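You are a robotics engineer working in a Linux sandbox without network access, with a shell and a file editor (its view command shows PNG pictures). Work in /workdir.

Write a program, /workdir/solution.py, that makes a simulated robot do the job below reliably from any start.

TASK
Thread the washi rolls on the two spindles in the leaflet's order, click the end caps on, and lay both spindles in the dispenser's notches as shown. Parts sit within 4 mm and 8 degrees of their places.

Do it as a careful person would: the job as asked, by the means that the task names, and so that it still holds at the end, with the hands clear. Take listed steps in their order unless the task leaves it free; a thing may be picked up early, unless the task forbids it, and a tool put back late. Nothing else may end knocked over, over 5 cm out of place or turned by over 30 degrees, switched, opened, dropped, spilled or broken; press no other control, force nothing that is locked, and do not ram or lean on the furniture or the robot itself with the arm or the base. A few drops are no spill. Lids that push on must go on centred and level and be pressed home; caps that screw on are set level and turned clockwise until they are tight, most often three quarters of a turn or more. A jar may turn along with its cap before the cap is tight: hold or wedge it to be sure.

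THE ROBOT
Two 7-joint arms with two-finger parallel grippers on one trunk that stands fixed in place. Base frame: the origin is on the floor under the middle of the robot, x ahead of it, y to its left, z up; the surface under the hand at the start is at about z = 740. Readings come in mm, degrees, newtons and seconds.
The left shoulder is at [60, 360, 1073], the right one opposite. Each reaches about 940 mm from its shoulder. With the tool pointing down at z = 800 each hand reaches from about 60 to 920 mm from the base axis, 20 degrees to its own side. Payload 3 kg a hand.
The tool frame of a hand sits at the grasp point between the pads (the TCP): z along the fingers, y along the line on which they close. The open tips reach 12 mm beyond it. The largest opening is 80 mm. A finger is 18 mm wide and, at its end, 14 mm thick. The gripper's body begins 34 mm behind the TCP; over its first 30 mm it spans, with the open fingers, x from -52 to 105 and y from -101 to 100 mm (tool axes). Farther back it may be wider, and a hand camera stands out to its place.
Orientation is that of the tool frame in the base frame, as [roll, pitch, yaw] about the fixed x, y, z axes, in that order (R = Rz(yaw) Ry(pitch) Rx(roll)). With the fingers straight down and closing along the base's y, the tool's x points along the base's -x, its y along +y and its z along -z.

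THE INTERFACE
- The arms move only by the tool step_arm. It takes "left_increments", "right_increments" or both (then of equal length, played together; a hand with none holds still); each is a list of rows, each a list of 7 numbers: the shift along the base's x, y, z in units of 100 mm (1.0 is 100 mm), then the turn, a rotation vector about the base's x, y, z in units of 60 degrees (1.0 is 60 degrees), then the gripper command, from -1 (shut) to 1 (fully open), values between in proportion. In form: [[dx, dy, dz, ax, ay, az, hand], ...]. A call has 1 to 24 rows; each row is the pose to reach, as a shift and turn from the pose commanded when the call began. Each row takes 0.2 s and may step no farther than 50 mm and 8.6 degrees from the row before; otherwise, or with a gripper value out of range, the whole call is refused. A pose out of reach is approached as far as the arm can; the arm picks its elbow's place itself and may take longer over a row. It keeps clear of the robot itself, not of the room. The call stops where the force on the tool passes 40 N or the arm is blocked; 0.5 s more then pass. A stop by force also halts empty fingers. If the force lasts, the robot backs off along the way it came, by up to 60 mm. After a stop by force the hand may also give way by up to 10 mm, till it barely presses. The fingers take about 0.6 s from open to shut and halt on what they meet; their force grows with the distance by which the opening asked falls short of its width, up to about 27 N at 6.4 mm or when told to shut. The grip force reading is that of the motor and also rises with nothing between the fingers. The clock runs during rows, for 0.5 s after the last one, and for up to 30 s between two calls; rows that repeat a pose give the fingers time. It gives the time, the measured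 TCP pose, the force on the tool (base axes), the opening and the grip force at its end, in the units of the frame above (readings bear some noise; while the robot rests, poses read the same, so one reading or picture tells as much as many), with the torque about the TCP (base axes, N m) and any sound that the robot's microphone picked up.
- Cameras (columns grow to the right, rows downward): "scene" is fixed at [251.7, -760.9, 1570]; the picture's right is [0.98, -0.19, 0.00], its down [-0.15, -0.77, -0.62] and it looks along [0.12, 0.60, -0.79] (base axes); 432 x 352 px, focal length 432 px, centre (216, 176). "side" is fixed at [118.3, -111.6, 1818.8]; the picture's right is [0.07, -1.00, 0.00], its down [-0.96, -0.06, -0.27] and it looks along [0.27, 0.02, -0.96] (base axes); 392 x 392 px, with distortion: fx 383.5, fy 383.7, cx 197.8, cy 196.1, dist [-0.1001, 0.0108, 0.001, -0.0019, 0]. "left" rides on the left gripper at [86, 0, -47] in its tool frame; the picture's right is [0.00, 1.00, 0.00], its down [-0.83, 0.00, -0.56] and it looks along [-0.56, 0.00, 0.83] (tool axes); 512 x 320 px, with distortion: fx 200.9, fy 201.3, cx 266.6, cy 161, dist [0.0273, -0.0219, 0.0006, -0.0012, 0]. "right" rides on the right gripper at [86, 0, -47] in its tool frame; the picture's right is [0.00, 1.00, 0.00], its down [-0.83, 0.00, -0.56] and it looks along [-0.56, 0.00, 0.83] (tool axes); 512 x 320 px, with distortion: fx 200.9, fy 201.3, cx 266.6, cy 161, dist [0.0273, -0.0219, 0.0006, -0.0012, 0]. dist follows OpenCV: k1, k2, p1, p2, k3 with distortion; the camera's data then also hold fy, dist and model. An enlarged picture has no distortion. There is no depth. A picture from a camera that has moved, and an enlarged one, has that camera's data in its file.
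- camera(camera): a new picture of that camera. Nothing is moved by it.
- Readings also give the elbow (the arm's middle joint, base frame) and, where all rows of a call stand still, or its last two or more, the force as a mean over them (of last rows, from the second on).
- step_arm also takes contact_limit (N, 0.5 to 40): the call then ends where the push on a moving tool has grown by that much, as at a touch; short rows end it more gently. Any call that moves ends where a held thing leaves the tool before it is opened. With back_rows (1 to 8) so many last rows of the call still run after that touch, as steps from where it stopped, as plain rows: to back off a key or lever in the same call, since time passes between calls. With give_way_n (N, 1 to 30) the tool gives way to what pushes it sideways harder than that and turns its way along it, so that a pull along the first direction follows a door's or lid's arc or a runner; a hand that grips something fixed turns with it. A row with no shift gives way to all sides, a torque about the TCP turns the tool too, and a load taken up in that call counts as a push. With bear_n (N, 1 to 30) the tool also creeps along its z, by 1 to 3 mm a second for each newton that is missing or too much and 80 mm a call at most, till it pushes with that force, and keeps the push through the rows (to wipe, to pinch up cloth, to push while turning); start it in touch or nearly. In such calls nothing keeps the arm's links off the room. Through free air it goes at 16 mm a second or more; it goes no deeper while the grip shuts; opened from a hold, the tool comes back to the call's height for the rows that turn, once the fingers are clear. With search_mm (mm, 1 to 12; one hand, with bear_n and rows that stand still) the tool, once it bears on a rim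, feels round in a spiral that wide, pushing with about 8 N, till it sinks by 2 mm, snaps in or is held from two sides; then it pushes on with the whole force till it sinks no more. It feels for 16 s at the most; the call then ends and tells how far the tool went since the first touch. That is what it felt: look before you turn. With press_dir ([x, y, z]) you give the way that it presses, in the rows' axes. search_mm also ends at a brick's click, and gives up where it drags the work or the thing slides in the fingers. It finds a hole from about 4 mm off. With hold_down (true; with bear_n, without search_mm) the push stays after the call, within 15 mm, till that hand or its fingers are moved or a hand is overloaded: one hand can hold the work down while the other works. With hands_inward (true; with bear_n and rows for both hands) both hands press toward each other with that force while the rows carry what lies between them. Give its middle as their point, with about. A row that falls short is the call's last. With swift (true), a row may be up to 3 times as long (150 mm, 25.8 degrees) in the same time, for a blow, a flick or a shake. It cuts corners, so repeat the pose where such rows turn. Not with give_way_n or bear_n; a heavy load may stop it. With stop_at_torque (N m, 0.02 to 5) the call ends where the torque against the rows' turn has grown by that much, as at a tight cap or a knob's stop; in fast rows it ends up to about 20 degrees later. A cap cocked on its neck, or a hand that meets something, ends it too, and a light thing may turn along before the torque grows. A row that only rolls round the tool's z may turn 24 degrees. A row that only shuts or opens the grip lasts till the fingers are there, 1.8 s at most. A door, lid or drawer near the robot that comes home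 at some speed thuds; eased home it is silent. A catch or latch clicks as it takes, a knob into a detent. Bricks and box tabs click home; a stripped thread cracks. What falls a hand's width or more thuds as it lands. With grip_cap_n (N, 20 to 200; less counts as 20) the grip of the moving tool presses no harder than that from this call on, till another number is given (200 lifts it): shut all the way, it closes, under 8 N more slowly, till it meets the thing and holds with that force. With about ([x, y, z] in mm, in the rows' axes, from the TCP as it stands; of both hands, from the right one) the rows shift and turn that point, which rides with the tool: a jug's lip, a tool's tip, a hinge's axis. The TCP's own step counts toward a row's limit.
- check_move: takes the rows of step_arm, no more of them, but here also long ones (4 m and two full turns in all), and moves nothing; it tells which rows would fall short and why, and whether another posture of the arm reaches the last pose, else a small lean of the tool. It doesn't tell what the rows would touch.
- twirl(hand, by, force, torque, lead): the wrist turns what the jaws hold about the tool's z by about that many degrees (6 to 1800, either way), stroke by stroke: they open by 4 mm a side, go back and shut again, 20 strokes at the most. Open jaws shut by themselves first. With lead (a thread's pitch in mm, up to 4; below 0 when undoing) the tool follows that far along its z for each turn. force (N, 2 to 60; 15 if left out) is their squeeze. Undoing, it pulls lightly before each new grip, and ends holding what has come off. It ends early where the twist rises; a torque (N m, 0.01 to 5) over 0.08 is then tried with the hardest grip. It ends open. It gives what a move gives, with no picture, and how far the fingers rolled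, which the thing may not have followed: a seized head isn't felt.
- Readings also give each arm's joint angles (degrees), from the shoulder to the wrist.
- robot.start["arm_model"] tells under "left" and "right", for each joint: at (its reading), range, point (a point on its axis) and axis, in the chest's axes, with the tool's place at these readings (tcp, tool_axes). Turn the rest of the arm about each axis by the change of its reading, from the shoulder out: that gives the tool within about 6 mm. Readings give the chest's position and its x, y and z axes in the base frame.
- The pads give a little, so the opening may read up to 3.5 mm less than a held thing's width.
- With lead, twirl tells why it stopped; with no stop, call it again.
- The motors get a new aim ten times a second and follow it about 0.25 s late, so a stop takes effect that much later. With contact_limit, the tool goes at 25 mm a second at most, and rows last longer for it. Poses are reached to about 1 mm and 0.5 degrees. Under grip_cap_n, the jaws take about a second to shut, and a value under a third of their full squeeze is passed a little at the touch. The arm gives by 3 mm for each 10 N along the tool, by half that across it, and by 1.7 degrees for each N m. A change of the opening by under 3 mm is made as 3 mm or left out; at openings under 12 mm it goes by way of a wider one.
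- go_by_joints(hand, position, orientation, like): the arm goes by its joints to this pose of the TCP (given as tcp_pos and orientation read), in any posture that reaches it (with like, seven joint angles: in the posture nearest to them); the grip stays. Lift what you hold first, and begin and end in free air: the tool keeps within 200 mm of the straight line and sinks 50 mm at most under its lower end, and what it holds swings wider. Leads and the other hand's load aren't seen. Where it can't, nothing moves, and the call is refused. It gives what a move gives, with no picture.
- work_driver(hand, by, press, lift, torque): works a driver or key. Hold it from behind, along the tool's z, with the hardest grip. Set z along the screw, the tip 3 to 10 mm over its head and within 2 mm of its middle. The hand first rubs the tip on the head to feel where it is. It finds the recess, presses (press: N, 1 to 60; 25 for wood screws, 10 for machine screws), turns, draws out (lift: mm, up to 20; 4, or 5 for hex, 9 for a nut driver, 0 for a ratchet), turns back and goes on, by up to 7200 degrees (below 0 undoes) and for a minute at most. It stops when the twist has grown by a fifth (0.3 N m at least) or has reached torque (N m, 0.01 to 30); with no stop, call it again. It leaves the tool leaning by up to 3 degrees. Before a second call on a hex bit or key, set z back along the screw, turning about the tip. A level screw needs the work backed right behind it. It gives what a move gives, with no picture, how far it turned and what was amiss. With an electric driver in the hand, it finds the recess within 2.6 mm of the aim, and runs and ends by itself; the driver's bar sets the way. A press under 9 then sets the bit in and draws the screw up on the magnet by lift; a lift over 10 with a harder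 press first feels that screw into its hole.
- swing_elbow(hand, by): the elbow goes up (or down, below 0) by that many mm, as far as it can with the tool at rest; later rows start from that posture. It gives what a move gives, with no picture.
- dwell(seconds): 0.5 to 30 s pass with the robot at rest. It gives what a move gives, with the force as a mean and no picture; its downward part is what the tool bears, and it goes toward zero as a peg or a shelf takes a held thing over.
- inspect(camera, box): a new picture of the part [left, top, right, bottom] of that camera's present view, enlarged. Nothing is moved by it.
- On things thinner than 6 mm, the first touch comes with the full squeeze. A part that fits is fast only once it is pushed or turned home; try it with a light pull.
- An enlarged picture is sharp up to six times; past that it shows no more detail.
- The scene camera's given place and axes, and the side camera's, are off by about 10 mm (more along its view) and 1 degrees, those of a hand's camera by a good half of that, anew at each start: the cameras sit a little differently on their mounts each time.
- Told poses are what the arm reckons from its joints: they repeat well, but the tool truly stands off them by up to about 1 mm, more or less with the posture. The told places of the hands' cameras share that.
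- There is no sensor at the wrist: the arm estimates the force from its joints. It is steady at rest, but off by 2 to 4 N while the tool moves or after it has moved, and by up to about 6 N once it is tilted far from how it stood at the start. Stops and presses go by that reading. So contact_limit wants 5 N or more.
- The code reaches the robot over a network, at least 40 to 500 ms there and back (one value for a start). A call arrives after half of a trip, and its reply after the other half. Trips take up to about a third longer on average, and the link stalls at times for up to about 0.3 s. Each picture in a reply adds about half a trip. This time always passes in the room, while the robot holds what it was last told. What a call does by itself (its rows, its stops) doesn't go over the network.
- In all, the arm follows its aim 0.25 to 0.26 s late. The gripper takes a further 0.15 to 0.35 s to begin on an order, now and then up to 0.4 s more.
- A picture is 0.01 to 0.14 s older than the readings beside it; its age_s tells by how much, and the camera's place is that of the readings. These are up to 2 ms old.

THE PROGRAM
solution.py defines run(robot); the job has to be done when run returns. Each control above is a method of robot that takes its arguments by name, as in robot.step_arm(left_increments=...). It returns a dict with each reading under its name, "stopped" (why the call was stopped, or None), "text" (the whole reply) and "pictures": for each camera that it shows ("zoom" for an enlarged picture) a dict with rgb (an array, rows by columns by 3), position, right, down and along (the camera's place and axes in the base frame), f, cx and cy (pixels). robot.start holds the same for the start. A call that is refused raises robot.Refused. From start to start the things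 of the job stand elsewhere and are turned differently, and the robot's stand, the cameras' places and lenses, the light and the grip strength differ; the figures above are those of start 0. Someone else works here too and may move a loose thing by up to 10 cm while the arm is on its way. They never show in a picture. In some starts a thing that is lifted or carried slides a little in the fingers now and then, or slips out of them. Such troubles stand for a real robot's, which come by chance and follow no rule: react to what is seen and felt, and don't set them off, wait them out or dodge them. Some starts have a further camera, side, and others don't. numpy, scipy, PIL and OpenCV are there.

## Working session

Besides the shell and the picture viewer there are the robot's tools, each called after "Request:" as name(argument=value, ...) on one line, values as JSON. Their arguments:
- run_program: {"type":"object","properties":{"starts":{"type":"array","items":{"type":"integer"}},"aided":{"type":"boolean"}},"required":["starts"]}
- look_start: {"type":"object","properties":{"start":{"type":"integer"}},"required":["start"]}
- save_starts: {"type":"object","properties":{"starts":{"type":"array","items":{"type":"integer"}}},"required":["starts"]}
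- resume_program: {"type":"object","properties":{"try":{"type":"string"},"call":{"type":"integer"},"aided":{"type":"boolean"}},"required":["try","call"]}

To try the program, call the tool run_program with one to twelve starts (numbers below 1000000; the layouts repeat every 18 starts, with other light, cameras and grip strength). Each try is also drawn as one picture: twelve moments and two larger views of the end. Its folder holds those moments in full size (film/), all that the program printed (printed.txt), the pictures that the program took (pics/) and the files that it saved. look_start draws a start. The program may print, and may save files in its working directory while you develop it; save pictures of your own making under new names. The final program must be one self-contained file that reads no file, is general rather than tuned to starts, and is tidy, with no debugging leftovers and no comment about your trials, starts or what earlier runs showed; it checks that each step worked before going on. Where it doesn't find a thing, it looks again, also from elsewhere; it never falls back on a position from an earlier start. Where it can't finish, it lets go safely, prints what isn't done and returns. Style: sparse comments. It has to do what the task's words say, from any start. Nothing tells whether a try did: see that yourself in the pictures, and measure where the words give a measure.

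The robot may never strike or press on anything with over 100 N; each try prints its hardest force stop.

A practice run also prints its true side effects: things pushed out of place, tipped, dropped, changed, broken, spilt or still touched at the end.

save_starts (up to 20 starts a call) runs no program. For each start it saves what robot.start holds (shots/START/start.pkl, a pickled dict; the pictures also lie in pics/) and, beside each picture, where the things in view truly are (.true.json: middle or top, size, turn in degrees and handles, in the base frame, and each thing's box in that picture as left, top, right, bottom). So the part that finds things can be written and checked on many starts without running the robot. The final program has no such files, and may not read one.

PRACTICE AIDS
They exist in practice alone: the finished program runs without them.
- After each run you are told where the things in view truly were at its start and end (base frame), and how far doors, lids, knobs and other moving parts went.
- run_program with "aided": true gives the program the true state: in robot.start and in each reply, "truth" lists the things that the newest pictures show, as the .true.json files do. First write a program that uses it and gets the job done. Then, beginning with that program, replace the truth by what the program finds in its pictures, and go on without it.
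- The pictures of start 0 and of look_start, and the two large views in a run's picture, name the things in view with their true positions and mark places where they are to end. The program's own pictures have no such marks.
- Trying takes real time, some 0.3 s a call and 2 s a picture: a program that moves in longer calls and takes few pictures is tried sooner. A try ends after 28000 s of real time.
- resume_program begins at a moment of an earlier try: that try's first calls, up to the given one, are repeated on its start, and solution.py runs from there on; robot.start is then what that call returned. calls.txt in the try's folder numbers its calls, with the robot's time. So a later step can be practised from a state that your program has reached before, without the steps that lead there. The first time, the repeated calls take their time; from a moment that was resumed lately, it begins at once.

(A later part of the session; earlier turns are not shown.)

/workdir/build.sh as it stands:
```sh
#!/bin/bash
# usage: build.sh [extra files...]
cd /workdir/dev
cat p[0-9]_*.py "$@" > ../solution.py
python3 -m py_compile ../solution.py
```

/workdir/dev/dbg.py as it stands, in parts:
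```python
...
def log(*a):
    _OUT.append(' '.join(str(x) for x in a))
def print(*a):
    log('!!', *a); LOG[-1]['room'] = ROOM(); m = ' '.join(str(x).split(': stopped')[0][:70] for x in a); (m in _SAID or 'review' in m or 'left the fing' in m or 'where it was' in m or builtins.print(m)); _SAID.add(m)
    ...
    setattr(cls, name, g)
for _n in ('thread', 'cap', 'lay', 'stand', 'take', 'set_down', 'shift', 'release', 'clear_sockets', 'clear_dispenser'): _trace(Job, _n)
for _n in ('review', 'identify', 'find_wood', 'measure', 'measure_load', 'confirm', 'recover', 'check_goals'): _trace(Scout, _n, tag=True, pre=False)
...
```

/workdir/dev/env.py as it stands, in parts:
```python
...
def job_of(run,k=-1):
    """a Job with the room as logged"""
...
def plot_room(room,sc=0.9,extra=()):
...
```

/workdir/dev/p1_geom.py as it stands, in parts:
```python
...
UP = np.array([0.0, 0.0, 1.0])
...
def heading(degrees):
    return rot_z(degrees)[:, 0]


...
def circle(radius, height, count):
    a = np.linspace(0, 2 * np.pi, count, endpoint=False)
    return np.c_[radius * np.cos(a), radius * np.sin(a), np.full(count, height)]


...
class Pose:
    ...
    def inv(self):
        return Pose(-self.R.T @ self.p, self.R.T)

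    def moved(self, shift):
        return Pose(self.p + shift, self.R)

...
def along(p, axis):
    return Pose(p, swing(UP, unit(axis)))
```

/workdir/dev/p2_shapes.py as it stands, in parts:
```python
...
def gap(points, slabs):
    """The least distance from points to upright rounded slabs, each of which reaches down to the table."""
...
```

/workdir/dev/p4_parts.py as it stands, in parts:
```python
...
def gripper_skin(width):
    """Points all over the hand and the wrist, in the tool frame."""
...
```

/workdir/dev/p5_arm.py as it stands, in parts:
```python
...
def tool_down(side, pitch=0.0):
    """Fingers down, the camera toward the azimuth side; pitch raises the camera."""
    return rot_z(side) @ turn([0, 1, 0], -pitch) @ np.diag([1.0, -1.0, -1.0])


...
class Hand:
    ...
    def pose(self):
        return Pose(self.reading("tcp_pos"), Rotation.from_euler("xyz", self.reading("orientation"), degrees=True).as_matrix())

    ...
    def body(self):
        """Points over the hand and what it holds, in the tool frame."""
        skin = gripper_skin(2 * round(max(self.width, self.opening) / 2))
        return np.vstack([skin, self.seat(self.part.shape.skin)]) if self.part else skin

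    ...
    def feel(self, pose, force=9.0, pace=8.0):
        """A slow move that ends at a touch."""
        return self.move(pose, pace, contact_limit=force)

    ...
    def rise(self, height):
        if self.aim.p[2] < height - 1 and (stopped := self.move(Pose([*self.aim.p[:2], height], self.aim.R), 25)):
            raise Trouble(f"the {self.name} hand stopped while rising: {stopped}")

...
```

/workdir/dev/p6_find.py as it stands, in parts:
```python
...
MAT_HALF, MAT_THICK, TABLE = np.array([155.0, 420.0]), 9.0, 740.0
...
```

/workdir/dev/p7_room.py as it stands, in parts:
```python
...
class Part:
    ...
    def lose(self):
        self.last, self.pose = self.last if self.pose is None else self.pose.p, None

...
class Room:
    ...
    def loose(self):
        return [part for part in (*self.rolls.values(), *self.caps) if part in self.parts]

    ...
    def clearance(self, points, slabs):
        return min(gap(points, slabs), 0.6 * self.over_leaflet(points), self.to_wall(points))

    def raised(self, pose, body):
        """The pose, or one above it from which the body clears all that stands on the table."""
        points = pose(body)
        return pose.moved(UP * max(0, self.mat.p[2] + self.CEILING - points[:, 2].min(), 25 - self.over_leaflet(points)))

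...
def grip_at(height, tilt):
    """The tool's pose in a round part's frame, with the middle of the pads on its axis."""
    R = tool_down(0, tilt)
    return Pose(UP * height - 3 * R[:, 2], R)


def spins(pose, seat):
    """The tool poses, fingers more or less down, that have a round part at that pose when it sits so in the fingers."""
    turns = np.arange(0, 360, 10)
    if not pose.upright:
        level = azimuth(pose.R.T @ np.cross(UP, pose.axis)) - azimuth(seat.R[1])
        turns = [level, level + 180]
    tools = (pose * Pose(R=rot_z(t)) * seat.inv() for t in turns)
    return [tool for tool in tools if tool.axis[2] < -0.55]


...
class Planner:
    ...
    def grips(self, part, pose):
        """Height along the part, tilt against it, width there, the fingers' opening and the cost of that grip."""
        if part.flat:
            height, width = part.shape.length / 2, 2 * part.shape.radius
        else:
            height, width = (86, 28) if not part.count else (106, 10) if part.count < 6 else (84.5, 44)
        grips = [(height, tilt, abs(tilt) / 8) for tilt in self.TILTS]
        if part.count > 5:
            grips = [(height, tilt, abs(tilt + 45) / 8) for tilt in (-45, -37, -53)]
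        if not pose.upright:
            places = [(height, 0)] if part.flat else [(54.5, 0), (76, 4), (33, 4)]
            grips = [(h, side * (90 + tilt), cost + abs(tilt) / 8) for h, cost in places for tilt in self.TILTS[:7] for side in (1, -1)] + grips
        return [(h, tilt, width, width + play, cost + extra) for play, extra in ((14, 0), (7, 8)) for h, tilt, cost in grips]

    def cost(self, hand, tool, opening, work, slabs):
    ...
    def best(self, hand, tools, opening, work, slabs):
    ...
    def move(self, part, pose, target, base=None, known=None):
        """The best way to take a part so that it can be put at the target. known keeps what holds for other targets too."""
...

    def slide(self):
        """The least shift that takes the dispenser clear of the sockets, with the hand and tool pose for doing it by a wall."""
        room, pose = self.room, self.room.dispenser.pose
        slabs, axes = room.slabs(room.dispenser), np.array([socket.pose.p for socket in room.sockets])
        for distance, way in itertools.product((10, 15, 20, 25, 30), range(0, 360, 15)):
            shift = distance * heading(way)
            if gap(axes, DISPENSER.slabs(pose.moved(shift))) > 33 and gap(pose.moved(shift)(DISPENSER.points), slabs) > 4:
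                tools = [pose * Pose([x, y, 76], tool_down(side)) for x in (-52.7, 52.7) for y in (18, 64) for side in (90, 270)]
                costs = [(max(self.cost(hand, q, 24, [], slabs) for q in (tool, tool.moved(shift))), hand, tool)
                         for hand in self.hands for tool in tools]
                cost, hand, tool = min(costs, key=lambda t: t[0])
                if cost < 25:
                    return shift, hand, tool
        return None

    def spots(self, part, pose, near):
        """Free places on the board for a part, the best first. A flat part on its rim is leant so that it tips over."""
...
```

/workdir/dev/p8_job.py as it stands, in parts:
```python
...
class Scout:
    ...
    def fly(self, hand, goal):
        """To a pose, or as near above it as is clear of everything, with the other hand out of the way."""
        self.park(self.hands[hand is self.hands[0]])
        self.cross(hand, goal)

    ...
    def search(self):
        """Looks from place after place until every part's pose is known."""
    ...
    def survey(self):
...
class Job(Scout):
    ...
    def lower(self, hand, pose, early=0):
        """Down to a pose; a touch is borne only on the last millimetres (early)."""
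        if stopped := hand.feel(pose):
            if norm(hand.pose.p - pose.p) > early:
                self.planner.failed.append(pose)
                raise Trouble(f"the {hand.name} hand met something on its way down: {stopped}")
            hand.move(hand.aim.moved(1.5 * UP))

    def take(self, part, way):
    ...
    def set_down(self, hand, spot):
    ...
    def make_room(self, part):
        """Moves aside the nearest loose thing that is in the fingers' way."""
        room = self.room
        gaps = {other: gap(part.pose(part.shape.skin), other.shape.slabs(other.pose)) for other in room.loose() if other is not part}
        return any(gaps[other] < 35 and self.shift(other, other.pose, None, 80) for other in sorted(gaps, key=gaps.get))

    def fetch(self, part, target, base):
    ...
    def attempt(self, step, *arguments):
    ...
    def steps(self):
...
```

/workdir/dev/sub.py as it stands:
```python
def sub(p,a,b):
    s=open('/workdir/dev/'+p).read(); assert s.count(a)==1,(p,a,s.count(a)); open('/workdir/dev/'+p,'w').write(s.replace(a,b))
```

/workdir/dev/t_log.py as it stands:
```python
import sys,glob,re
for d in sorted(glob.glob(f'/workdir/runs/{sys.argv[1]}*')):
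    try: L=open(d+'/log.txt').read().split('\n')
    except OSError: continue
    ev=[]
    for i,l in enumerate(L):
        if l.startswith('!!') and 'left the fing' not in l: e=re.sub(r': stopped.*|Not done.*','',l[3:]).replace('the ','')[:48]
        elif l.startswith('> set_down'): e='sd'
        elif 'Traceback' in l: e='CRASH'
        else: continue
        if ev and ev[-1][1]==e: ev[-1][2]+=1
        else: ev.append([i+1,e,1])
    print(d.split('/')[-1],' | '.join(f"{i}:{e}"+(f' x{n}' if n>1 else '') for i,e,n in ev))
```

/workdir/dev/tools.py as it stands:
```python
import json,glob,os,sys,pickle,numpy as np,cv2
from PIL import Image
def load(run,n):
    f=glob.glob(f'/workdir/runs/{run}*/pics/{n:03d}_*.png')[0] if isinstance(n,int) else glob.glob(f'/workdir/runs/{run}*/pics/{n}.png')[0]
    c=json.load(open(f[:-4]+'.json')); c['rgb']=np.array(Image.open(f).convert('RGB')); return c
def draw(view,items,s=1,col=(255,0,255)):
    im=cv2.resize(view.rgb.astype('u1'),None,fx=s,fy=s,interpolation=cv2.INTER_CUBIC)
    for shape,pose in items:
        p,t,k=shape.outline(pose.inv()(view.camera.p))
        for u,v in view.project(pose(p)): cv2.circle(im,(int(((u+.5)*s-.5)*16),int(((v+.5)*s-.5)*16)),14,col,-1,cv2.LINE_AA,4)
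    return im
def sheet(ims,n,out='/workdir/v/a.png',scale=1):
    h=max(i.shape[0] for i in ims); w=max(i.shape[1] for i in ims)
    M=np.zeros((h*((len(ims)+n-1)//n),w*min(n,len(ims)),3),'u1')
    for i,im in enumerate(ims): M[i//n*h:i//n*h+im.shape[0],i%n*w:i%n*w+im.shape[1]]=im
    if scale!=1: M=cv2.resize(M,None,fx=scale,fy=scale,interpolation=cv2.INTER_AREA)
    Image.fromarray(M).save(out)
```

Request:
run_program(starts=[14,0,1,2,4,7,9,13,16])

```text
start 14: the program ran to its end; ended at 798 s after 582 calls; force stops 0; side effects: none; picture: runs/013_start14/film.png
truly, at the start (base frame, mm): washi tape dispenser middle [581.0, 99.0, 790.0], turned 1.0 degrees; wooden spindle middle [695.0, 89.0, 807.0], turned 59.0 degrees; red washi roll middle [629.0, 286.0, 756.0], turned -159.0 degrees; orange washi roll middle [679.0, -333.0, 756.0], turned -3.0 degrees; yellow washi roll middle [450.0, 32.0, 756.0], turned 69.0 degrees; green washi roll middle [407.0, 138.0, 756.0], turned -39.0 degrees; teal washi roll middle [553.0, 215.0, 756.0], turned 175.0 degrees; wooden spindle middle [397.0, -116.0, 807.0], turned -65.0 degrees; blue washi roll middle [455.0, -272.0, 756.0], turned -113.0 degrees; purple washi roll middle [570.0, 439.0, 756.0], turned -163.0 degrees; pink washi roll middle [572.0, -376.0, 756.0], turned 115.0 degrees; brown washi roll middle [593.0, -225.0, 756.0], turned 22.0 degrees; black washi roll middle [562.0, -83.0, 756.0], turned 27.0 degrees; white end cap middle [688.0, 165.0, 754.0], turned 139.0 degrees; white end cap middle [685.0, -147.0, 754.0], turned 52.0 degrees; washi dispenser project board middle [550.0, 19.0, 750.0], turned -89.0 degrees
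truly, at the end (base frame, mm): washi tape dispenser middle [596.0, 98.0, 790.0], turned 1.0 degrees; wooden spindle middle [597.0, 61.0, 795.0], turned -89.0 degrees; red washi roll middle [563.0, 60.0, 794.0], turned -89.0 degrees; orange washi roll middle [579.0, 61.0, 794.0], turned 91.0 degrees; yellow washi roll middle [594.0, 61.0, 794.0], turned -89.0 degrees; green washi roll middle [609.0, 61.0, 794.0], turned 91.0 degrees; teal washi roll middle [624.0, 61.0, 794.0], turned -89.0 degrees; wooden spindle middle [595.0, 142.0, 819.0], turned 90.0 degrees; blue washi roll middle [561.0, 142.0, 818.0], turned 90.0 degrees; purple washi roll middle [577.0, 142.0, 818.0], turned 90.0 degrees; pink washi roll middle [592.0, 142.0, 818.0], turned -90.0 degrees; brown washi roll middle [607.0, 142.0, 818.0], turned -90.0 degrees; black washi roll middle [622.0, 142.0, 818.0], turned -90.0 degrees; white end cap middle [638.0, 61.0, 795.0], turned -89.0 degrees; white end cap middle [636.0, 142.0, 819.0], turned -90.0 degrees; yellow stamped t-shirt middle [639.0, -683.0, 770.0], its own corners (two of the hem, then the upper outer ends) [[604.0, -672.0, 742.0], [614.0, -614.0, 742.0], [595.0, -651.0, 763.0], [674.0, -683.0, 741.0]], the middle of its top edge [672.0, -620.0, 742.0], 21% lying open
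wall 973 cpu 48 pics 235

start 0: the program ran to its end; ended at 829 s after 622 calls; force stops 0; side effects: none; picture: runs/013_start0/film.png
truly, at the start (base frame, mm): washi tape dispenser middle [513.0, -86.0, 790.0], turned 77.0 degrees; wooden spindle middle [471.0, 221.0, 807.0], turned -151.0 degrees; red washi roll middle [572.0, 28.0, 756.0], turned -89.0 degrees; orange washi roll middle [597.0, -285.0, 756.0], turned 57.0 degrees; yellow washi roll middle [592.0, 235.0, 756.0], turned -48.0 degrees; green washi roll middle [309.0, 263.0, 756.0], turned 110.0 degrees; teal washi roll middle [544.0, 131.0, 756.0], turned -161.0 degrees; wooden spindle middle [518.0, -402.0, 807.0], turned 41.0 degrees; blue washi roll middle [336.0, -131.0, 756.0], turned -47.0 degrees; purple washi roll middle [327.0, 160.0, 756.0], turned 95.0 degrees; pink washi roll middle [430.0, -441.0, 756.0], turned -152.0 degrees; brown washi roll middle [616.0, -356.0, 754.0], turned 19.0 degrees; black washi roll middle [520.0, -498.0, 756.0], turned 159.0 degrees; white end cap middle [382.0, 262.0, 754.0], turned -34.0 degrees; white end cap middle [316.0, -370.0, 754.0], turned -67.0 degrees; washi dispenser leaflet middle [758.0, -200.0, 873.0], turned -90.0 degrees
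truly, at the end (base frame, mm): washi tape dispenser middle [513.0, -87.0, 790.0], turned 77.0 degrees; wooden spindle middle [549.0, -95.0, 795.0], turned -13.0 degrees; red washi roll middle [557.0, -62.0, 794.0], turned 167.0 degrees; orange washi roll middle [553.0, -77.0, 794.0], turned 167.0 degrees; yellow washi roll middle [550.0, -92.0, 794.0], turned -13.0 degrees; green washi roll middle [546.0, -107.0, 794.0], turned 167.0 degrees; teal washi roll middle [543.0, -121.0, 794.0], turned -13.0 degrees; wooden spindle middle [471.0, -76.0, 819.0], turned -14.0 degrees; blue washi roll middle [463.0, -109.0, 818.0], turned -14.0 degrees; purple washi roll middle [467.0, -95.0, 818.0], turned -14.0 degrees; pink washi roll middle [470.0, -80.0, 818.0], turned 166.0 degrees; brown washi roll middle [474.0, -65.0, 818.0], turned 166.0 degrees; black washi roll middle [477.0, -50.0, 818.0], turned 166.0 degrees; white end cap middle [540.0, -134.0, 795.0], turned -13.0 degrees; white end cap middle [480.0, -37.0, 819.0], turned -14.0 degrees; yellow stamped t-shirt middle [540.0, -783.0, 770.0], its own corners (two of the hem, then the upper outer ends) [[505.0, -772.0, 742.0], [514.0, -714.0, 742.0], [496.0, -751.0, 763.0], [574.0, -783.0, 741.0]], the middle of its top edge [573.0, -720.0, 742.0], 21% lying open
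wall 1042 cpu 77 pics 265

start 1: the program ran to its end; ended at 675 s after 474 calls; force stops 0; side effects: none; picture: runs/013_start1/film.png
truly, at the start (base frame, mm): washi tape dispenser middle [623.0, -44.0, 790.0], turned -91.0 degrees; wooden spindle middle [673.0, 267.0, 807.0], turned 108.0 degrees; red washi roll middle [472.0, 234.0, 756.0], turned -81.0 degrees; orange washi roll middle [454.0, -329.0, 756.0], turned 127.0 degrees; yellow washi roll middle [471.0, 125.0, 756.0], turned 72.0 degrees; green washi roll middle [743.0, -7.0, 756.0], turned 72.0 degrees; teal washi roll middle [574.0, 113.0, 756.0], turned 127.0 degrees; wooden spindle middle [579.0, -365.0, 807.0], turned -103.0 degrees; blue washi roll middle [487.0, -118.0, 756.0], turned -6.0 degrees; purple washi roll middle [455.0, 33.0, 756.0], turned 79.0 degrees; pink washi roll middle [710.0, -408.0, 756.0], turned 151.0 degrees; brown washi roll middle [745.0, -334.0, 756.0], turned -89.0 degrees; black washi roll middle [664.0, -184.0, 756.0], turned -104.0 degrees; white end cap middle [572.0, 328.0, 754.0], turned 44.0 degrees; white end cap middle [498.0, -422.0, 754.0], turned -34.0 degrees; washi dispenser project board middle [606.0, -44.0, 750.0], turned -91.0 degrees
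truly, at the end (base frame, mm): washi tape dispenser middle [623.0, -44.0, 790.0], turned -91.0 degrees; wooden spindle middle [667.0, 90.0, 770.0], turned 95.0 degrees; red washi roll middle [633.0, 87.0, 771.0], turned -85.0 degrees; orange washi roll middle [648.0, 89.0, 771.0], turned 94.0 degrees; yellow washi roll middle [663.0, 90.0, 771.0], turned 95.0 degrees; green washi roll middle [678.0, 91.0, 771.0], turned 95.0 degrees; teal washi roll middle [693.0, 93.0, 771.0], turned 95.0 degrees; wooden spindle middle [559.0, -158.0, 807.0], turned -83.0 degrees; blue washi roll middle [559.0, -158.0, 773.0], turned -26.0 degrees; purple washi roll middle [560.0, -157.0, 788.0], turned 60.0 degrees; pink washi roll middle [559.0, -158.0, 803.0], turned 171.0 degrees; brown washi roll middle [560.0, -157.0, 818.0], turned -69.0 degrees; black washi roll middle [559.0, -157.0, 833.0], turned 163.0 degrees; white end cap middle [707.0, 94.0, 770.0], turned 96.0 degrees; white end cap middle [559.0, -158.0, 848.0], turned -4.0 degrees; yellow stamped t-shirt middle [689.0, -733.0, 770.0], its own corners (two of the hem, then the upper outer ends) [[654.0, -722.0, 742.0], [664.0, -664.0, 742.0], [645.0, -701.0, 763.0], [724.0, -733.0, 741.0]], the middle of its top edge [722.0, -670.0, 742.0], 21% lying open
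the spindle is out of reach
Stopped: too many tries. Not done: laying the front spindle; laying th
wall 749 cpu 82 pics 200

start 2: the program ran to its end; ended at 1007 s after 611 calls; force stops 0; side effects: none; picture: runs/013_start2/film.png
truly, at the start (base frame, mm): washi tape dispenser middle [583.0, 124.0, 790.0], turned 106.0 degrees; wooden spindle middle [646.0, 341.0, 807.0], turned -103.0 degrees; red washi roll middle [381.0, 226.0, 756.0], turned 89.0 degrees; orange washi roll middle [378.0, 85.0, 756.0], turned -140.0 degrees; yellow washi roll middle [619.0, 255.0, 756.0], turned -156.0 degrees; green washi roll middle [544.0, 246.0, 756.0], turned 63.0 degrees; teal washi roll middle [351.0, 355.0, 755.0], turned -97.0 degrees; wooden spindle middle [416.0, -189.0, 807.0], turned -145.0 degrees; blue washi roll middle [455.0, -300.0, 756.0], turned -65.0 degrees; purple washi roll middle [607.0, 409.0, 756.0], turned -120.0 degrees; pink washi roll middle [347.0, -169.0, 756.0], turned -100.0 degrees; brown washi roll middle [585.0, -312.0, 756.0], turned -70.0 degrees; black washi roll middle [396.0, 160.0, 756.0], turned -114.0 degrees; white end cap middle [608.0, 500.0, 754.0], turned -15.0 degrees; white end cap middle [578.0, -177.0, 754.0], turned -168.0 degrees; washi dispenser project board middle [502.0, 96.0, 750.0], turned -92.0 degrees
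truly, at the end (base frame, mm): washi tape dispenser middle [585.0, 125.0, 790.0], turned 106.0 degrees; wooden spindle middle [620.0, 135.0, 795.0], turned -164.0 degrees; red washi roll middle [630.0, 102.0, 794.0], turned 16.0 degrees; orange washi roll middle [626.0, 117.0, 794.0], turned -164.0 degrees; yellow washi roll middle [621.0, 131.0, 794.0], turned 16.0 degrees; green washi roll middle [617.0, 146.0, 794.0], turned 16.0 degrees; teal washi roll middle [613.0, 160.0, 794.0], turned -164.0 degrees; wooden spindle middle [544.0, 113.0, 819.0], turned -164.0 degrees; blue washi roll middle [554.0, 81.0, 818.0], turned 16.0 degrees; purple washi roll middle [550.0, 95.0, 818.0], turned -164.0 degrees; pink washi roll middle [545.0, 110.0, 818.0], turned -164.0 degrees; brown washi roll middle [541.0, 125.0, 818.0], turned 21.0 degrees; black washi roll middle [537.0, 140.0, 818.0], turned -164.0 degrees; white end cap middle [609.0, 174.0, 795.0], turned 16.0 degrees; white end cap middle [533.0, 152.0, 819.0], turned -164.0 degrees; yellow stamped t-shirt middle [589.0, -633.0, 770.0], its own corners (two of the hem, then the upper outer ends) [[554.0, -622.0, 742.0], [564.0, -564.0, 742.0], [545.0, -601.0, 763.0], [624.0, -633.0, 741.0]], the middle of its top edge [622.0, -570.0, 742.0], 21% lying open
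wall 1175 cpu 65 pics 251

start 4: the program ran to its end; ended at 946 s after 622 calls; force stops 0; side effects: none; picture: runs/013_start4/film.png
truly, at the start (base frame, mm): washi tape dispenser middle [777.0, -67.0, 790.0], turned -180.0 degrees; wooden spindle middle [662.0, 163.0, 807.0], turned 116.0 degrees; red washi roll middle [801.0, 64.0, 756.0], turned 83.0 degrees; orange washi roll middle [546.0, -158.0, 755.0], turned 132.0 degrees; yellow washi roll middle [824.0, 199.0, 756.0], turned 118.0 degrees; green washi roll middle [847.0, 266.0, 756.0], turned 93.0 degrees; teal washi roll middle [780.0, 343.0, 756.0], turned -69.0 degrees; wooden spindle middle [836.0, -183.0, 807.0], turned -176.0 degrees; blue washi roll middle [631.0, -196.0, 756.0], turned 65.0 degrees; purple washi roll middle [566.0, 222.0, 756.0], turned 11.0 degrees; pink washi roll middle [703.0, -382.0, 756.0], turned -56.0 degrees; brown washi roll middle [709.0, -240.0, 756.0], turned 94.0 degrees; black washi roll middle [586.0, -410.0, 756.0], turned -132.0 degrees; white end cap middle [665.0, 349.0, 754.0], turned -28.0 degrees; white end cap middle [857.0, -296.0, 754.0], turned 7.0 degrees; washi dispenser project board middle [705.0, -50.0, 750.0], turned -89.0 degrees
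truly, at the end (base frame, mm): washi tape dispenser middle [777.0, -67.0, 790.0], turned -180.0 degrees; wooden spindle middle [776.0, -30.0, 795.0], turned 90.0 degrees; red washi roll middle [810.0, -30.0, 794.0], turned 90.0 degrees; orange washi roll middle [795.0, -30.0, 794.0], turned 90.0 degrees; yellow washi roll middle [780.0, -30.0, 794.0], turned 90.0 degrees; green washi roll middle [764.0, -30.0, 794.0], turned 90.0 degrees; teal washi roll middle [749.0, -30.0, 794.0], turned -90.0 degrees; wooden spindle middle [777.0, -110.0, 819.0], turned -89.0 degrees; blue washi roll middle [811.0, -109.0, 818.0], turned 91.0 degrees; purple washi roll middle [796.0, -110.0, 818.0], turned 91.0 degrees; pink washi roll middle [781.0, -110.0, 818.0], turned 91.0 degrees; brown washi roll middle [766.0, -110.0, 818.0], turned 91.0 degrees; black washi roll middle [751.0, -110.0, 818.0], turned 91.0 degrees; white end cap middle [736.0, -30.0, 795.0], turned -90.0 degrees; white end cap middle [737.0, -110.0, 819.0], turned 91.0 degrees; yellow stamped t-shirt middle [789.0, -733.0, 770.0], its own corners (two of the hem, then the upper outer ends) [[754.0, -722.0, 742.0], [764.0, -664.0, 742.0], [745.0, -701.0, 763.0], [824.0, -733.0, 741.0]], the middle of its top edge [822.0, -670.0, 742.0], 21% lying open
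wall 1107 cpu 52 pics 250

start 7: the program ran to its end; ended at 914 s after 663 calls; force stops 0; side effects: none; picture: runs/013_start7/film.png
truly, at the start (base frame, mm): washi tape dispenser middle [507.0, 100.0, 790.0], turned -89.0 degrees; wooden spindle middle [354.0, 255.0, 807.0], turned -1.0 degrees; red washi roll middle [584.0, 249.0, 756.0], turned 62.0 degrees; orange washi roll middle [347.0, 61.0, 756.0], turned -91.0 degrees; yellow washi roll middle [562.0, 481.0, 756.0], turned 103.0 degrees; green washi roll middle [457.0, 473.0, 756.0], turned 44.0 degrees; teal washi roll middle [345.0, 376.0, 756.0], turned 152.0 degrees; wooden spindle middle [609.0, -258.0, 807.0], turned -44.0 degrees; blue washi roll middle [387.0, -85.0, 756.0], turned -60.0 degrees; purple washi roll middle [527.0, 328.0, 756.0], turned 120.0 degrees; pink washi roll middle [522.0, -284.0, 756.0], turned -32.0 degrees; brown washi roll middle [385.0, -218.0, 756.0], turned -101.0 degrees; black washi roll middle [447.0, -302.0, 756.0], turned 61.0 degrees; white end cap middle [645.0, 431.0, 753.0], turned 98.0 degrees; white end cap middle [647.0, -129.0, 754.0], turned 179.0 degrees; washi dispenser leaflet middle [809.0, 36.0, 873.0], turned -84.0 degrees
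truly, at the end (base frame, mm): washi tape dispenser middle [508.0, 100.0, 790.0], turned -90.0 degrees; wooden spindle middle [471.0, 99.0, 795.0], turned 0.0 degrees; red washi roll middle [470.0, 133.0, 794.0], turned 0.0 degrees; orange washi roll middle [471.0, 118.0, 794.0], turned 0.0 degrees; yellow washi roll middle [470.0, 102.0, 794.0], turned -180.0 degrees; green washi roll middle [471.0, 87.0, 794.0], turned 0.0 degrees; teal washi roll middle [471.0, 71.0, 794.0], turned -180.0 degrees; wooden spindle middle [551.0, 99.0, 819.0], turned 1.0 degrees; blue washi roll middle [550.0, 133.0, 818.0], turned 1.0 degrees; purple washi roll middle [550.0, 117.0, 818.0], turned -179.0 degrees; pink washi roll middle [551.0, 101.0, 818.0], turned 1.0 degrees; brown washi roll middle [551.0, 86.0, 818.0], turned 1.0 degrees; black washi roll middle [551.0, 71.0, 818.0], turned -179.0 degrees; white end cap middle [471.0, 58.0, 795.0], turned 0.0 degrees; white end cap middle [551.0, 58.0, 819.0], turned -179.0 degrees; yellow stamped t-shirt middle [590.0, -633.0, 770.0], its own corners (two of the hem, then the upper outer ends) [[555.0, -622.0, 742.0], [564.0, -564.0, 742.0], [546.0, -601.0, 763.0], [624.0, -633.0, 741.0]], the middle of its top edge [623.0, -570.0, 742.0], 21% lying open
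wall 1026 cpu 75 pics 282

start 9: the program ran to its end; ended at 840 s after 520 calls; force stops 0; side effects: none; picture: runs/013_start9/film.png
truly, at the start (base frame, mm): washi tape dispenser middle [568.0, -30.0, 790.0], turned -90.0 degrees; wooden spindle middle [536.0, 126.0, 807.0], turned -18.0 degrees; red washi roll middle [677.0, 307.0, 756.0], turned -16.0 degrees; orange washi roll middle [491.0, -254.0, 756.0], turned 89.0 degrees; yellow washi roll middle [599.0, 212.0, 756.0], turned 25.0 degrees; green washi roll middle [396.0, 198.0, 756.0], turned -172.0 degrees; teal washi roll middle [625.0, 87.0, 756.0], turned -118.0 degrees; wooden spindle middle [470.0, -184.0, 807.0], turned -35.0 degrees; blue washi roll middle [685.0, -127.0, 756.0], turned 14.0 degrees; purple washi roll middle [400.0, 67.0, 756.0], turned 132.0 degrees; pink washi roll middle [440.0, -352.0, 756.0], turned 141.0 degrees; brown washi roll middle [602.0, -311.0, 756.0], turned 119.0 degrees; black washi roll middle [418.0, -70.0, 756.0], turned -42.0 degrees; white end cap middle [546.0, 385.0, 754.0], turned -166.0 degrees; white end cap middle [582.0, -455.0, 752.0], turned 175.0 degrees; washi dispenser project board middle [551.0, -30.0, 750.0], turned -90.0 degrees
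truly, at the end (base frame, mm): washi tape dispenser middle [568.0, -30.0, 790.0], turned -90.0 degrees; wooden spindle middle [531.0, -31.0, 795.0], turned 0.0 degrees; red washi roll middle [530.0, 3.0, 794.0], turned 0.0 degrees; orange washi roll middle [531.0, -12.0, 794.0], turned -180.0 degrees; yellow washi roll middle [531.0, -27.0, 794.0], turned 0.0 degrees; green washi roll middle [531.0, -43.0, 794.0], turned -180.0 degrees; teal washi roll middle [531.0, -58.0, 794.0], turned 0.0 degrees; wooden spindle middle [611.0, -30.0, 819.0], turned 0.0 degrees; blue washi roll middle [611.0, 4.0, 818.0], turned 180.0 degrees; purple washi roll middle [611.0, -12.0, 818.0], turned 180.0 degrees; pink washi roll middle [611.0, -27.0, 818.0], turned 180.0 degrees; brown washi roll middle [611.0, -42.0, 818.0], turned 180.0 degrees; black washi roll middle [611.0, -57.0, 818.0], turned 0.0 degrees; white end cap middle [531.0, -71.0, 795.0], turned -180.0 degrees; white end cap middle [611.0, -71.0, 819.0], turned 0.0 degrees; yellow stamped t-shirt middle [639.0, -733.0, 770.0], its own corners (two of the hem, then the upper outer ends) [[604.0, -722.0, 742.0], [614.0, -664.0, 742.0], [595.0, -701.0, 763.0], [674.0, -733.0, 741.0]], the middle of its top edge [672.0, -670.0, 742.0], 21% lying open
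wall 1051 cpu 37 pics 217

start 13: the program ran to its end; ended at 305 s after 212 calls; force stops 0; side effects: none; picture: runs/013_start13/film.png
truly, at the start (base frame, mm): washi tape dispenser middle [534.0, -126.0, 790.0], turned 107.0 degrees; wooden spindle middle [352.0, -31.0, 807.0], turned -110.0 degrees; red washi roll middle [343.0, 44.0, 756.0], turned 38.0 degrees; orange washi roll middle [386.0, -466.0, 756.0], turned -147.0 degrees; yellow washi roll middle [432.0, 56.0, 756.0], turned -140.0 degrees; green washi roll middle [388.0, 283.0, 756.0], turned -59.0 degrees; teal washi roll middle [528.0, 38.0, 756.0], turned 12.0 degrees; wooden spindle middle [313.0, -210.0, 807.0], turned 38.0 degrees; blue washi roll middle [445.0, -334.0, 756.0], turned 155.0 degrees; purple washi roll middle [505.0, 165.0, 756.0], turned -34.0 degrees; pink washi roll middle [492.0, -258.0, 756.0], turned 112.0 degrees; brown washi roll middle [498.0, -492.0, 756.0], turned 0.0 degrees; black washi roll middle [290.0, -281.0, 755.0], turned 172.0 degrees; white end cap middle [609.0, 241.0, 754.0], turned 151.0 degrees; white end cap middle [537.0, -377.0, 754.0], turned -114.0 degrees; washi dispenser project board middle [451.0, -93.0, 750.0], turned -90.0 degrees
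truly, at the end (base frame, mm): washi tape dispenser middle [534.0, -126.0, 790.0], turned 107.0 degrees; wooden spindle middle [406.0, 23.0, 807.0], turned -100.0 degrees; red washi roll middle [407.0, 22.0, 773.0], turned -22.0 degrees; orange washi roll middle [446.0, -221.0, 765.0], turned 18.0 degrees; yellow washi roll middle [432.0, 56.0, 756.0], turned -140.0 degrees; green washi roll middle [388.0, 283.0, 756.0], turned -59.0 degrees; teal washi roll middle [528.0, 38.0, 756.0], turned 12.0 degrees; wooden spindle middle [405.0, -207.0, 807.0], turned 46.0 degrees; blue washi roll middle [445.0, -334.0, 756.0], turned 155.0 degrees; purple washi roll middle [505.0, 165.0, 756.0], turned -34.0 degrees; pink washi roll middle [379.0, -412.0, 756.0], turned 153.0 degrees; brown washi roll middle [498.0, -492.0, 756.0], turned 0.0 degrees; black washi roll middle [290.0, -281.0, 755.0], turned 172.0 degrees; white end cap middle [609.0, 241.0, 754.0], turned 151.0 degrees; white end cap middle [537.0, -377.0, 754.0], turned -114.0 degrees; yellow stamped t-shirt middle [539.0, -783.0, 770.0], its own corners (two of the hem, then the upper outer ends) [[504.0, -772.0, 742.0], [514.0, -714.0, 742.0], [495.0, -751.0, 763.0], [574.0, -783.0, 741.0]], the middle of its top edge [572.0, -720.0, 742.0], 21% lying open
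the orange roll is out of reach
Stopped: too many tries. Not done: threading the orange roll; threadin
wall 365 cpu 70 pics 99

start 16: the program ran to its end; ended at 874 s after 585 calls; force stops 0; side effects: none; picture: runs/013_start16/film.png
truly, at the start (base frame, mm): washi tape dispenser middle [575.0, -130.0, 790.0], turned 15.0 degrees; wooden spindle middle [352.0, -40.0, 807.0], turned 17.0 degrees; red washi roll middle [530.0, 96.0, 756.0], turned 120.0 degrees; orange washi roll middle [468.0, -347.0, 756.0], turned -111.0 degrees; yellow washi roll middle [531.0, 345.0, 756.0], turned -105.0 degrees; green washi roll middle [631.0, 78.0, 756.0], turned 53.0 degrees; teal washi roll middle [379.0, 29.0, 756.0], turned 66.0 degrees; wooden spindle middle [501.0, -264.0, 807.0], turned -126.0 degrees; blue washi roll middle [622.0, -424.0, 756.0], turned 39.0 degrees; purple washi roll middle [405.0, 226.0, 756.0], turned 67.0 degrees; pink washi roll middle [353.0, -326.0, 755.0], turned -22.0 degrees; brown washi roll middle [614.0, -350.0, 756.0], turned 96.0 degrees; black washi roll middle [404.0, -202.0, 756.0], turned 95.0 degrees; white end cap middle [541.0, 165.0, 754.0], turned -107.0 degrees; white end cap middle [456.0, -425.0, 754.0], turned -47.0 degrees; washi dispenser leaflet middle [823.0, -172.0, 873.0], turned -85.0 degrees
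truly, at the end (base frame, mm): washi tape dispenser middle [575.0, -133.0, 790.0], turned 15.0 degrees; wooden spindle middle [585.0, -168.0, 795.0], turned 105.0 degrees; red washi roll middle [553.0, -177.0, 794.0], turned 105.0 degrees; orange washi roll middle [567.0, -173.0, 794.0], turned -75.0 degrees; yellow washi roll middle [582.0, -169.0, 794.0], turned -75.0 degrees; green washi roll middle [598.0, -165.0, 794.0], turned 105.0 degrees; teal washi roll middle [612.0, -161.0, 794.0], turned 105.0 degrees; wooden spindle middle [565.0, -91.0, 819.0], turned 105.0 degrees; blue washi roll middle [533.0, -100.0, 818.0], turned -75.0 degrees; purple washi roll middle [547.0, -96.0, 818.0], turned -75.0 degrees; pink washi roll middle [562.0, -92.0, 818.0], turned -75.0 degrees; brown washi roll middle [577.0, -88.0, 818.0], turned -75.0 degrees; black washi roll middle [591.0, -85.0, 818.0], turned -75.0 degrees; white end cap middle [624.0, -158.0, 795.0], turned -75.0 degrees; white end cap middle [604.0, -81.0, 819.0], turned 105.0 degrees; yellow stamped t-shirt middle [590.0, -783.0, 770.0], its own corners (two of the hem, then the upper outer ends) [[555.0, -772.0, 742.0], [564.0, -714.0, 742.0], [546.0, -751.0, 763.0], [624.0, -783.0, 741.0]], the middle of its top edge [623.0, -720.0, 742.0], 21% lying open
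wall 1046 cpu 75 pics 256
```

```bash
cd /workdir/dev; python3 t_log.py 013; python3 - <<'E'
exec(open('env.py').read())
sheet([plot_room(job_of(r).room,.75) for r in ('013_start1','013_start13')],2)
job=job_of('013_start13'); r=job.room.rolls['orange']; print(r.pose.p,r.pose.axis)
E
```

```text
013_start0 211:spindle isn't where it was | 512:DROP brown roll 0 | 635:DROP cap 0 | 708:sd | 710:DROP spindle 6 | 785:sd x2 | 859:DROP spindle 6
013_start1 168:sd | 170:DROP teal roll 0 | 602:sd | 604:DROP spindle 6 | 662:spindle is out of reach x7 | 705:Stopped: too many tries. 
013_start13 290:DROP orange roll 0 | 372:sd | 382:orange roll is out of reach x7 | 431:Stopped: too many tries. 
013_start14 252:DROP orange roll 0 | 358:DROP teal roll 0 | 478:DROP pink roll 0 | 543:DROP brown roll 0 | 643:DROP cap 0 | 746:sd x2
013_start16 253:orange roll isn't where it was | 607:sd | 609:DROP spindle 6 | 715:sd | 717:DROP spindle 6
013_start2 171:DROP spindle 0 x2 | 265:sd | 341:DROP orange roll 0 | 514:DROP blue roll 0 | 757:sd x2
013_start4 150:sd | 276:DROP red roll 0 | 346:orange roll isn't where it was | 487:DROP blue roll 0 | 587:DROP pink roll 0 | 665:DROP black roll 0 | 731:DROP cap 0 x2 | 864:sd x2
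013_start7 355:DROP green roll 0 | 405:DROP teal roll 0 | 580:DROP brown roll 0 | 755:sd | 757:DROP spindle 6 | 835:sd | 837:DROP spindle 6
013_start9 281:DROP yellow roll 0 | 617:sd x2
[ 443.02 -220.24  758.66] [ 0.39 -0.04  0.92]
```

View /workdir/v/a.png

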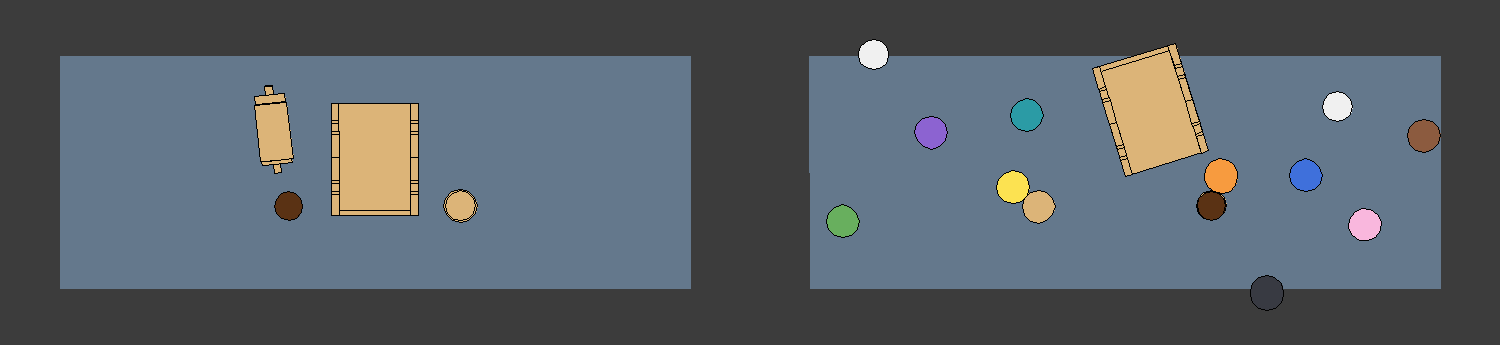

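```bash
cd /workdir/dev; python3 - <<'E'
from sub import sub
sub('p7_room.py','''        turns = [level, level + 180]
''','''        turns = [level + lean + half for lean in (0, 12, -12, 24, -24) for half in (0, 180)]
''')
sub('p7_room.py','''def spins(pose, seat):
''','''def fingertips(tilt):
    """How a level face that the fingertips press on lies in the tool frame."""
    R = tool_down(0, tilt)
    return Pose(-R @ [-9 * np.sign(tilt), 0, 12], R).inv()


def spins(pose, seat):
''')
sub('p7_room.py','''            R = tool_down(0, tilt)
            tips = Pose(-R @ [-9 * np.sign(tilt), 0, 12], R)
            cost, tool = self.best(hand, spins(over, tips.inv()), 16, [], self.room.slabs(spindle))
''','''            cost, tool = self.best(hand, spins(over, fingertips(tilt)), 16, [], self.room.slabs(spindle))
''')
sub('p7_room.py','''    def slide(self):
''','''    def drag(self, part):
        """The hand, tool pose and shift for drawing a hemmed-in part into the open with the fingertips on top of it."""
        room, shape, slabs, skin = self.room, part.shape, self.room.slabs(part), part.pose(part.shape.skin)
        tall = [slab for slab in slabs if slab[2] + slab[-1] > room.mat.p[2] + 40]

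        def freedom(shift):
            outside = (abs(room.mat.inv()(skin + shift)[:, :2]) - MAT_HALF).max().clip(0)
            return min(gap(skin + shift, tall), 100) + 10 * min(gap(skin + shift / 3, slabs), 5) - 3 * outside

        places = circle(0.85 * shape.radius, shape.length / 2, 8) if part.flat else np.outer([54, 30, 80], UP)
        places = [p for p in part.pose(places) if p[2] > skin[:, 2].max() - 25]
        shifts = sorted((55 * heading(way) for way in range(0, 360, 20)), key=freedom, reverse=True)
        for shift, tilt, hand in itertools.product(shifts[:6], self.TILTS, self.hands):
            tools = [tool for p in places for tool in spins(Pose([*p[:2], skin[:, 2].max() + 4]), fingertips(tilt))[::2]]
            paths = [(tool, [tool.moved(t * shift - 6 * UP)(gripper_skin(0)) for t in (0, 1)]) for tool in tools]
            tools = [tool for tool, ends in paths if all(room.clearance(points, slabs) > 3 for points in ends)]
            cost, tool = self.best(hand, tools, 0, [], slabs)
            if cost < 25:
                return hand, tool, shift
        return None

    def slide(self):
''')
sub('p8_job.py','''        """Moves aside the nearest loose thing that is in the fingers' way."""
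        room = self.room
        gaps = {other: gap(part.pose(part.shape.skin), other.shape.slabs(other.pose)) for other in room.loose() if other is not part}
        return any(gaps[other] < 35 and self.shift(other, other.pose, None, 80) for other in sorted(gaps, key=gaps.get))
''','''        """Moves aside a loose thing that is in the fingers' way, or else draws the part into the open."""
        room, skin = self.room, part.pose(part.shape.skin)
        gaps = {other: gap(skin, other.shape.slabs(other.pose)) for other in room.loose() if other is not part}
        if any(gaps[other] < 25 and self.shift(other, other.pose, None, 80) for other in sorted(gaps, key=gaps.get)):
            return
        if skin[:, 2].max() < room.mat.p[2] + 70 and (plan := self.planner.drag(part)):
            hand, tool, shift = plan
            hand.opening = 0.0
            self.fly(hand, tool)
            self.lower(hand, tool, 5)
            part.lose()
            hand.feel(tool.moved(-20 * UP), 6, 3)
            hand.move(hand.aim.moved(-1.5 * UP))
            hand.feel(hand.aim.moved(shift), 20, 6)
            hand.rise(room.raised(hand.aim, hand.body()).p[2])
''')
sub('dbg.py',"'clear_sockets', 'clear_dispenser')","'clear_sockets', 'clear_dispenser', 'make_room')")
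E
cat > t_ly.py <<'E'
exec(open('env.py').read())
import time
ims=[]
for run in ('010_start3','010_start4','013_start1','013_start13'):
    job=job_of(run); room=job.room; pl=job.planner
    s=next((s for s in room.spindles if not s.pose.upright),room.rolls['orange'])
    t=time.time(); w=pl.move(s,s.pose,s.pose); print(run,'inplace',w.cost,w.tool and w.tool.R[2],round(time.time()-t,1),end=' ')
    t=time.time(); p=pl.drag(s); print(p and (p[0].name,p[1].axis,p[2]),round(time.time()-t,1))
    ims.append(plot_room(room,.75,[p[1](gripper_skin(0)[gripper_skin(0)[:,2]>-110]),np.linspace(p[1].p,p[1].p+p[2],100)] if p else []))
sheet(ims,2)
E
python3 t_ly.py
```

```text
010_start3 inplace 17.740961207373992 [ 0.08 -0.21 -0.97] 1.6 ('left', array([ 0.,  0., -1.]), array([-51.68,  18.81,   0.  ])) 0.2
010_start4 inplace 32.9389440731224 [ 0.08 -0.21 -0.97] 1.2 ('right', array([ 0.,  0., -1.]), array([  9.55, -54.16,   0.  ])) 0.3
013_start1 inplace inf None 1.0 ('left', array([ 0.,  0., -1.]), array([ 9.55, 54.16,  0.  ])) 0.2
013_start13 inplace inf None 1.6 ('left', array([ 0.,  0., -1.]), array([  9.55, -54.16,   0.  ])) 0.5
```

View /workdir/v/a.png

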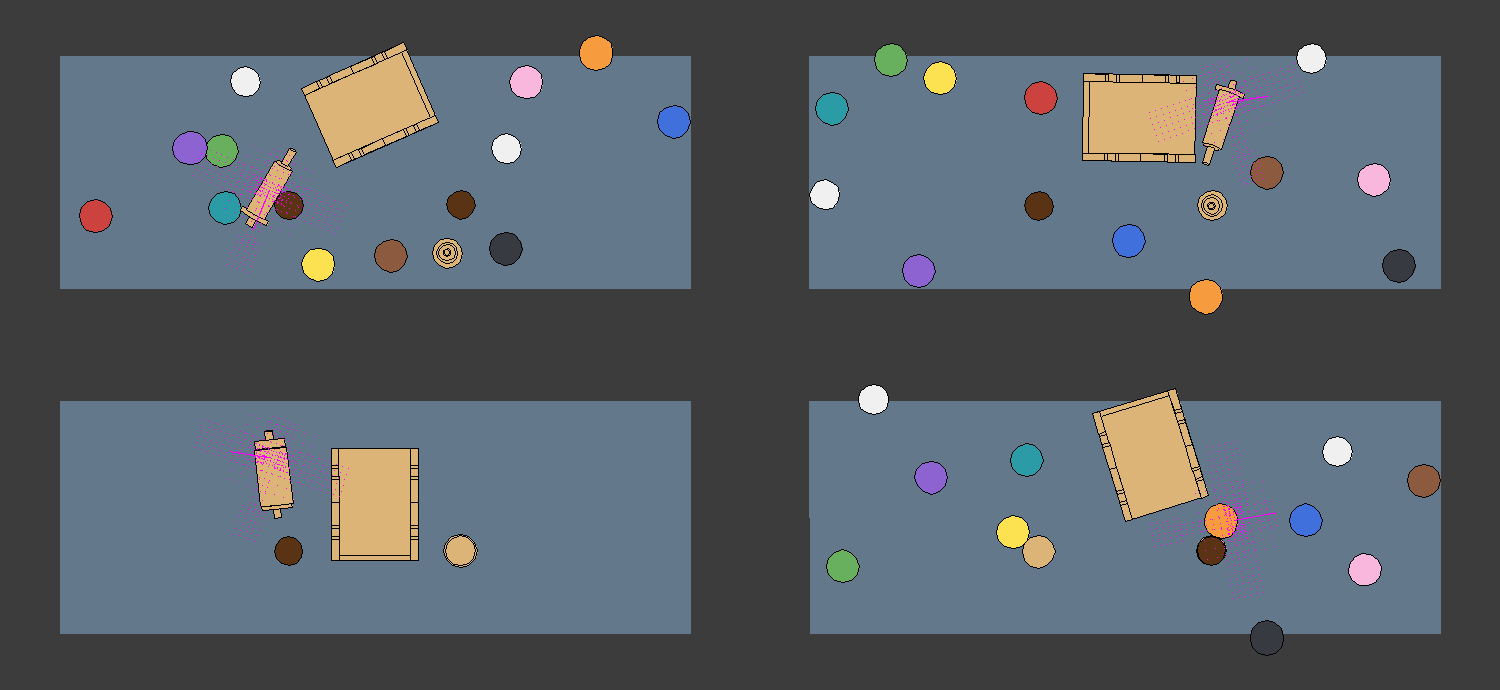

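```bash
cd /workdir/dev; python3 - <<'E'
from sub import sub
sub('p7_room.py','''        return [(h, tilt, width, width + play, cost + extra) for play, extra in ((14, 0), (7, 8)) for h, tilt, cost in grips]
''','''        plays = ((14, 0), (7, 8)) if pose.upright else ((14, 0), (24, 2), (7, 8))
        return [(h, tilt, width, width + play, cost + extra) for play, extra in plays for h, tilt, cost in grips]
''')
sub('p8_job.py','''            return
        if skin[:, 2].max() < room.mat.p[2] + 70 and (plan := self.planner.drag(part)):
            hand, tool, shift = plan
''','''            return
        if skin[:, 2].max() < room.mat.p[2] + 70:
            self.drag(part)

    def drag(self, part):
        if plan := self.planner.drag(part):
            hand, tool, shift = plan
''')
sub('p8_job.py','''            hand.feel(hand.aim.moved(shift), 20, 6)
            hand.rise(room.raised''','''            hand.feel(hand.aim.moved(shift), 20, 6)
            hand.rise(self.room.raised''')
E
python3 t_ly.py
cat > x1.py <<'E'

def _exp(robot):
    job = Job(robot); job.survey(); steps = job.steps(); room = job.room; pl = job.planner
    def say(*a): log(*a); builtins.print(*a)
    def dragged(part):
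        a = part.pose(part.shape.middle); plan = pl.drag(part); job.drag(part); job.search()
        say('drag', part.name, plan and plan[2], '->', part.pose(part.shape.middle) - a, part.pose.axis)
    def put(part, spots):
        for spot in spots:
            way = pl.move(part, part.pose, spot)
            if way.cost < 20:
                job.take(part, way); job.set_down(way.hand, spot); job.search()
                say('put', part.name, spot.axis, '->', part.pose.p - spot.p, part.pose.axis); return
        say('no put', part.name)
    for part in (room.rolls['green'], room.caps[0]): job.attempt(dragged, part)
    s = steps[2][2]
    job.attempt(put, s, pl.spots(s, along(s.pose.p, [1, 0, 0]), s.pose.p)[:60:3])
    job.attempt(dragged, s)
    for st in steps[:4]: job.attempt(*st[1:]); say(st[0])
    for c, st in zip(('red', 'orange'), steps[4:6]):
        r = room.rolls[c]
        job.attempt(put, r, [along(q.p + 22 * UP, heading(a)) for q in pl.spots(r, r.pose, r.pose.p)[:8] for a in (0, 180, 90, 270)])
        if c == 'orange': job.attempt(dragged, r)
        job.attempt(*st[1:]); say(st[0])
_run = _exp
E
cd ..; ./build.sh dbg.py x1.py
```

```text
010_start3 inplace 17.740961207373992 [ 0.08 -0.21 -0.97] 2.7 ('left', array([ 0.,  0., -1.]), array([-51.68,  18.81,   0.  ])) 0.1
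010_start4 inplace 32.9389440731224 [ 0.08 -0.21 -0.97] 2.3 ('right', array([ 0.,  0., -1.]), array([  9.55, -54.16,   0.  ])) 0.4
013_start1 inplace inf None 1.8 ('left', array([ 0.,  0., -1.]), array([ 9.55, 54.16,  0.  ])) 0.1
013_start13 inplace inf None 1.8 ('left', array([ 0.,  0., -1.]), array([  9.55, -54.16,   0.  ])) 0.5
```

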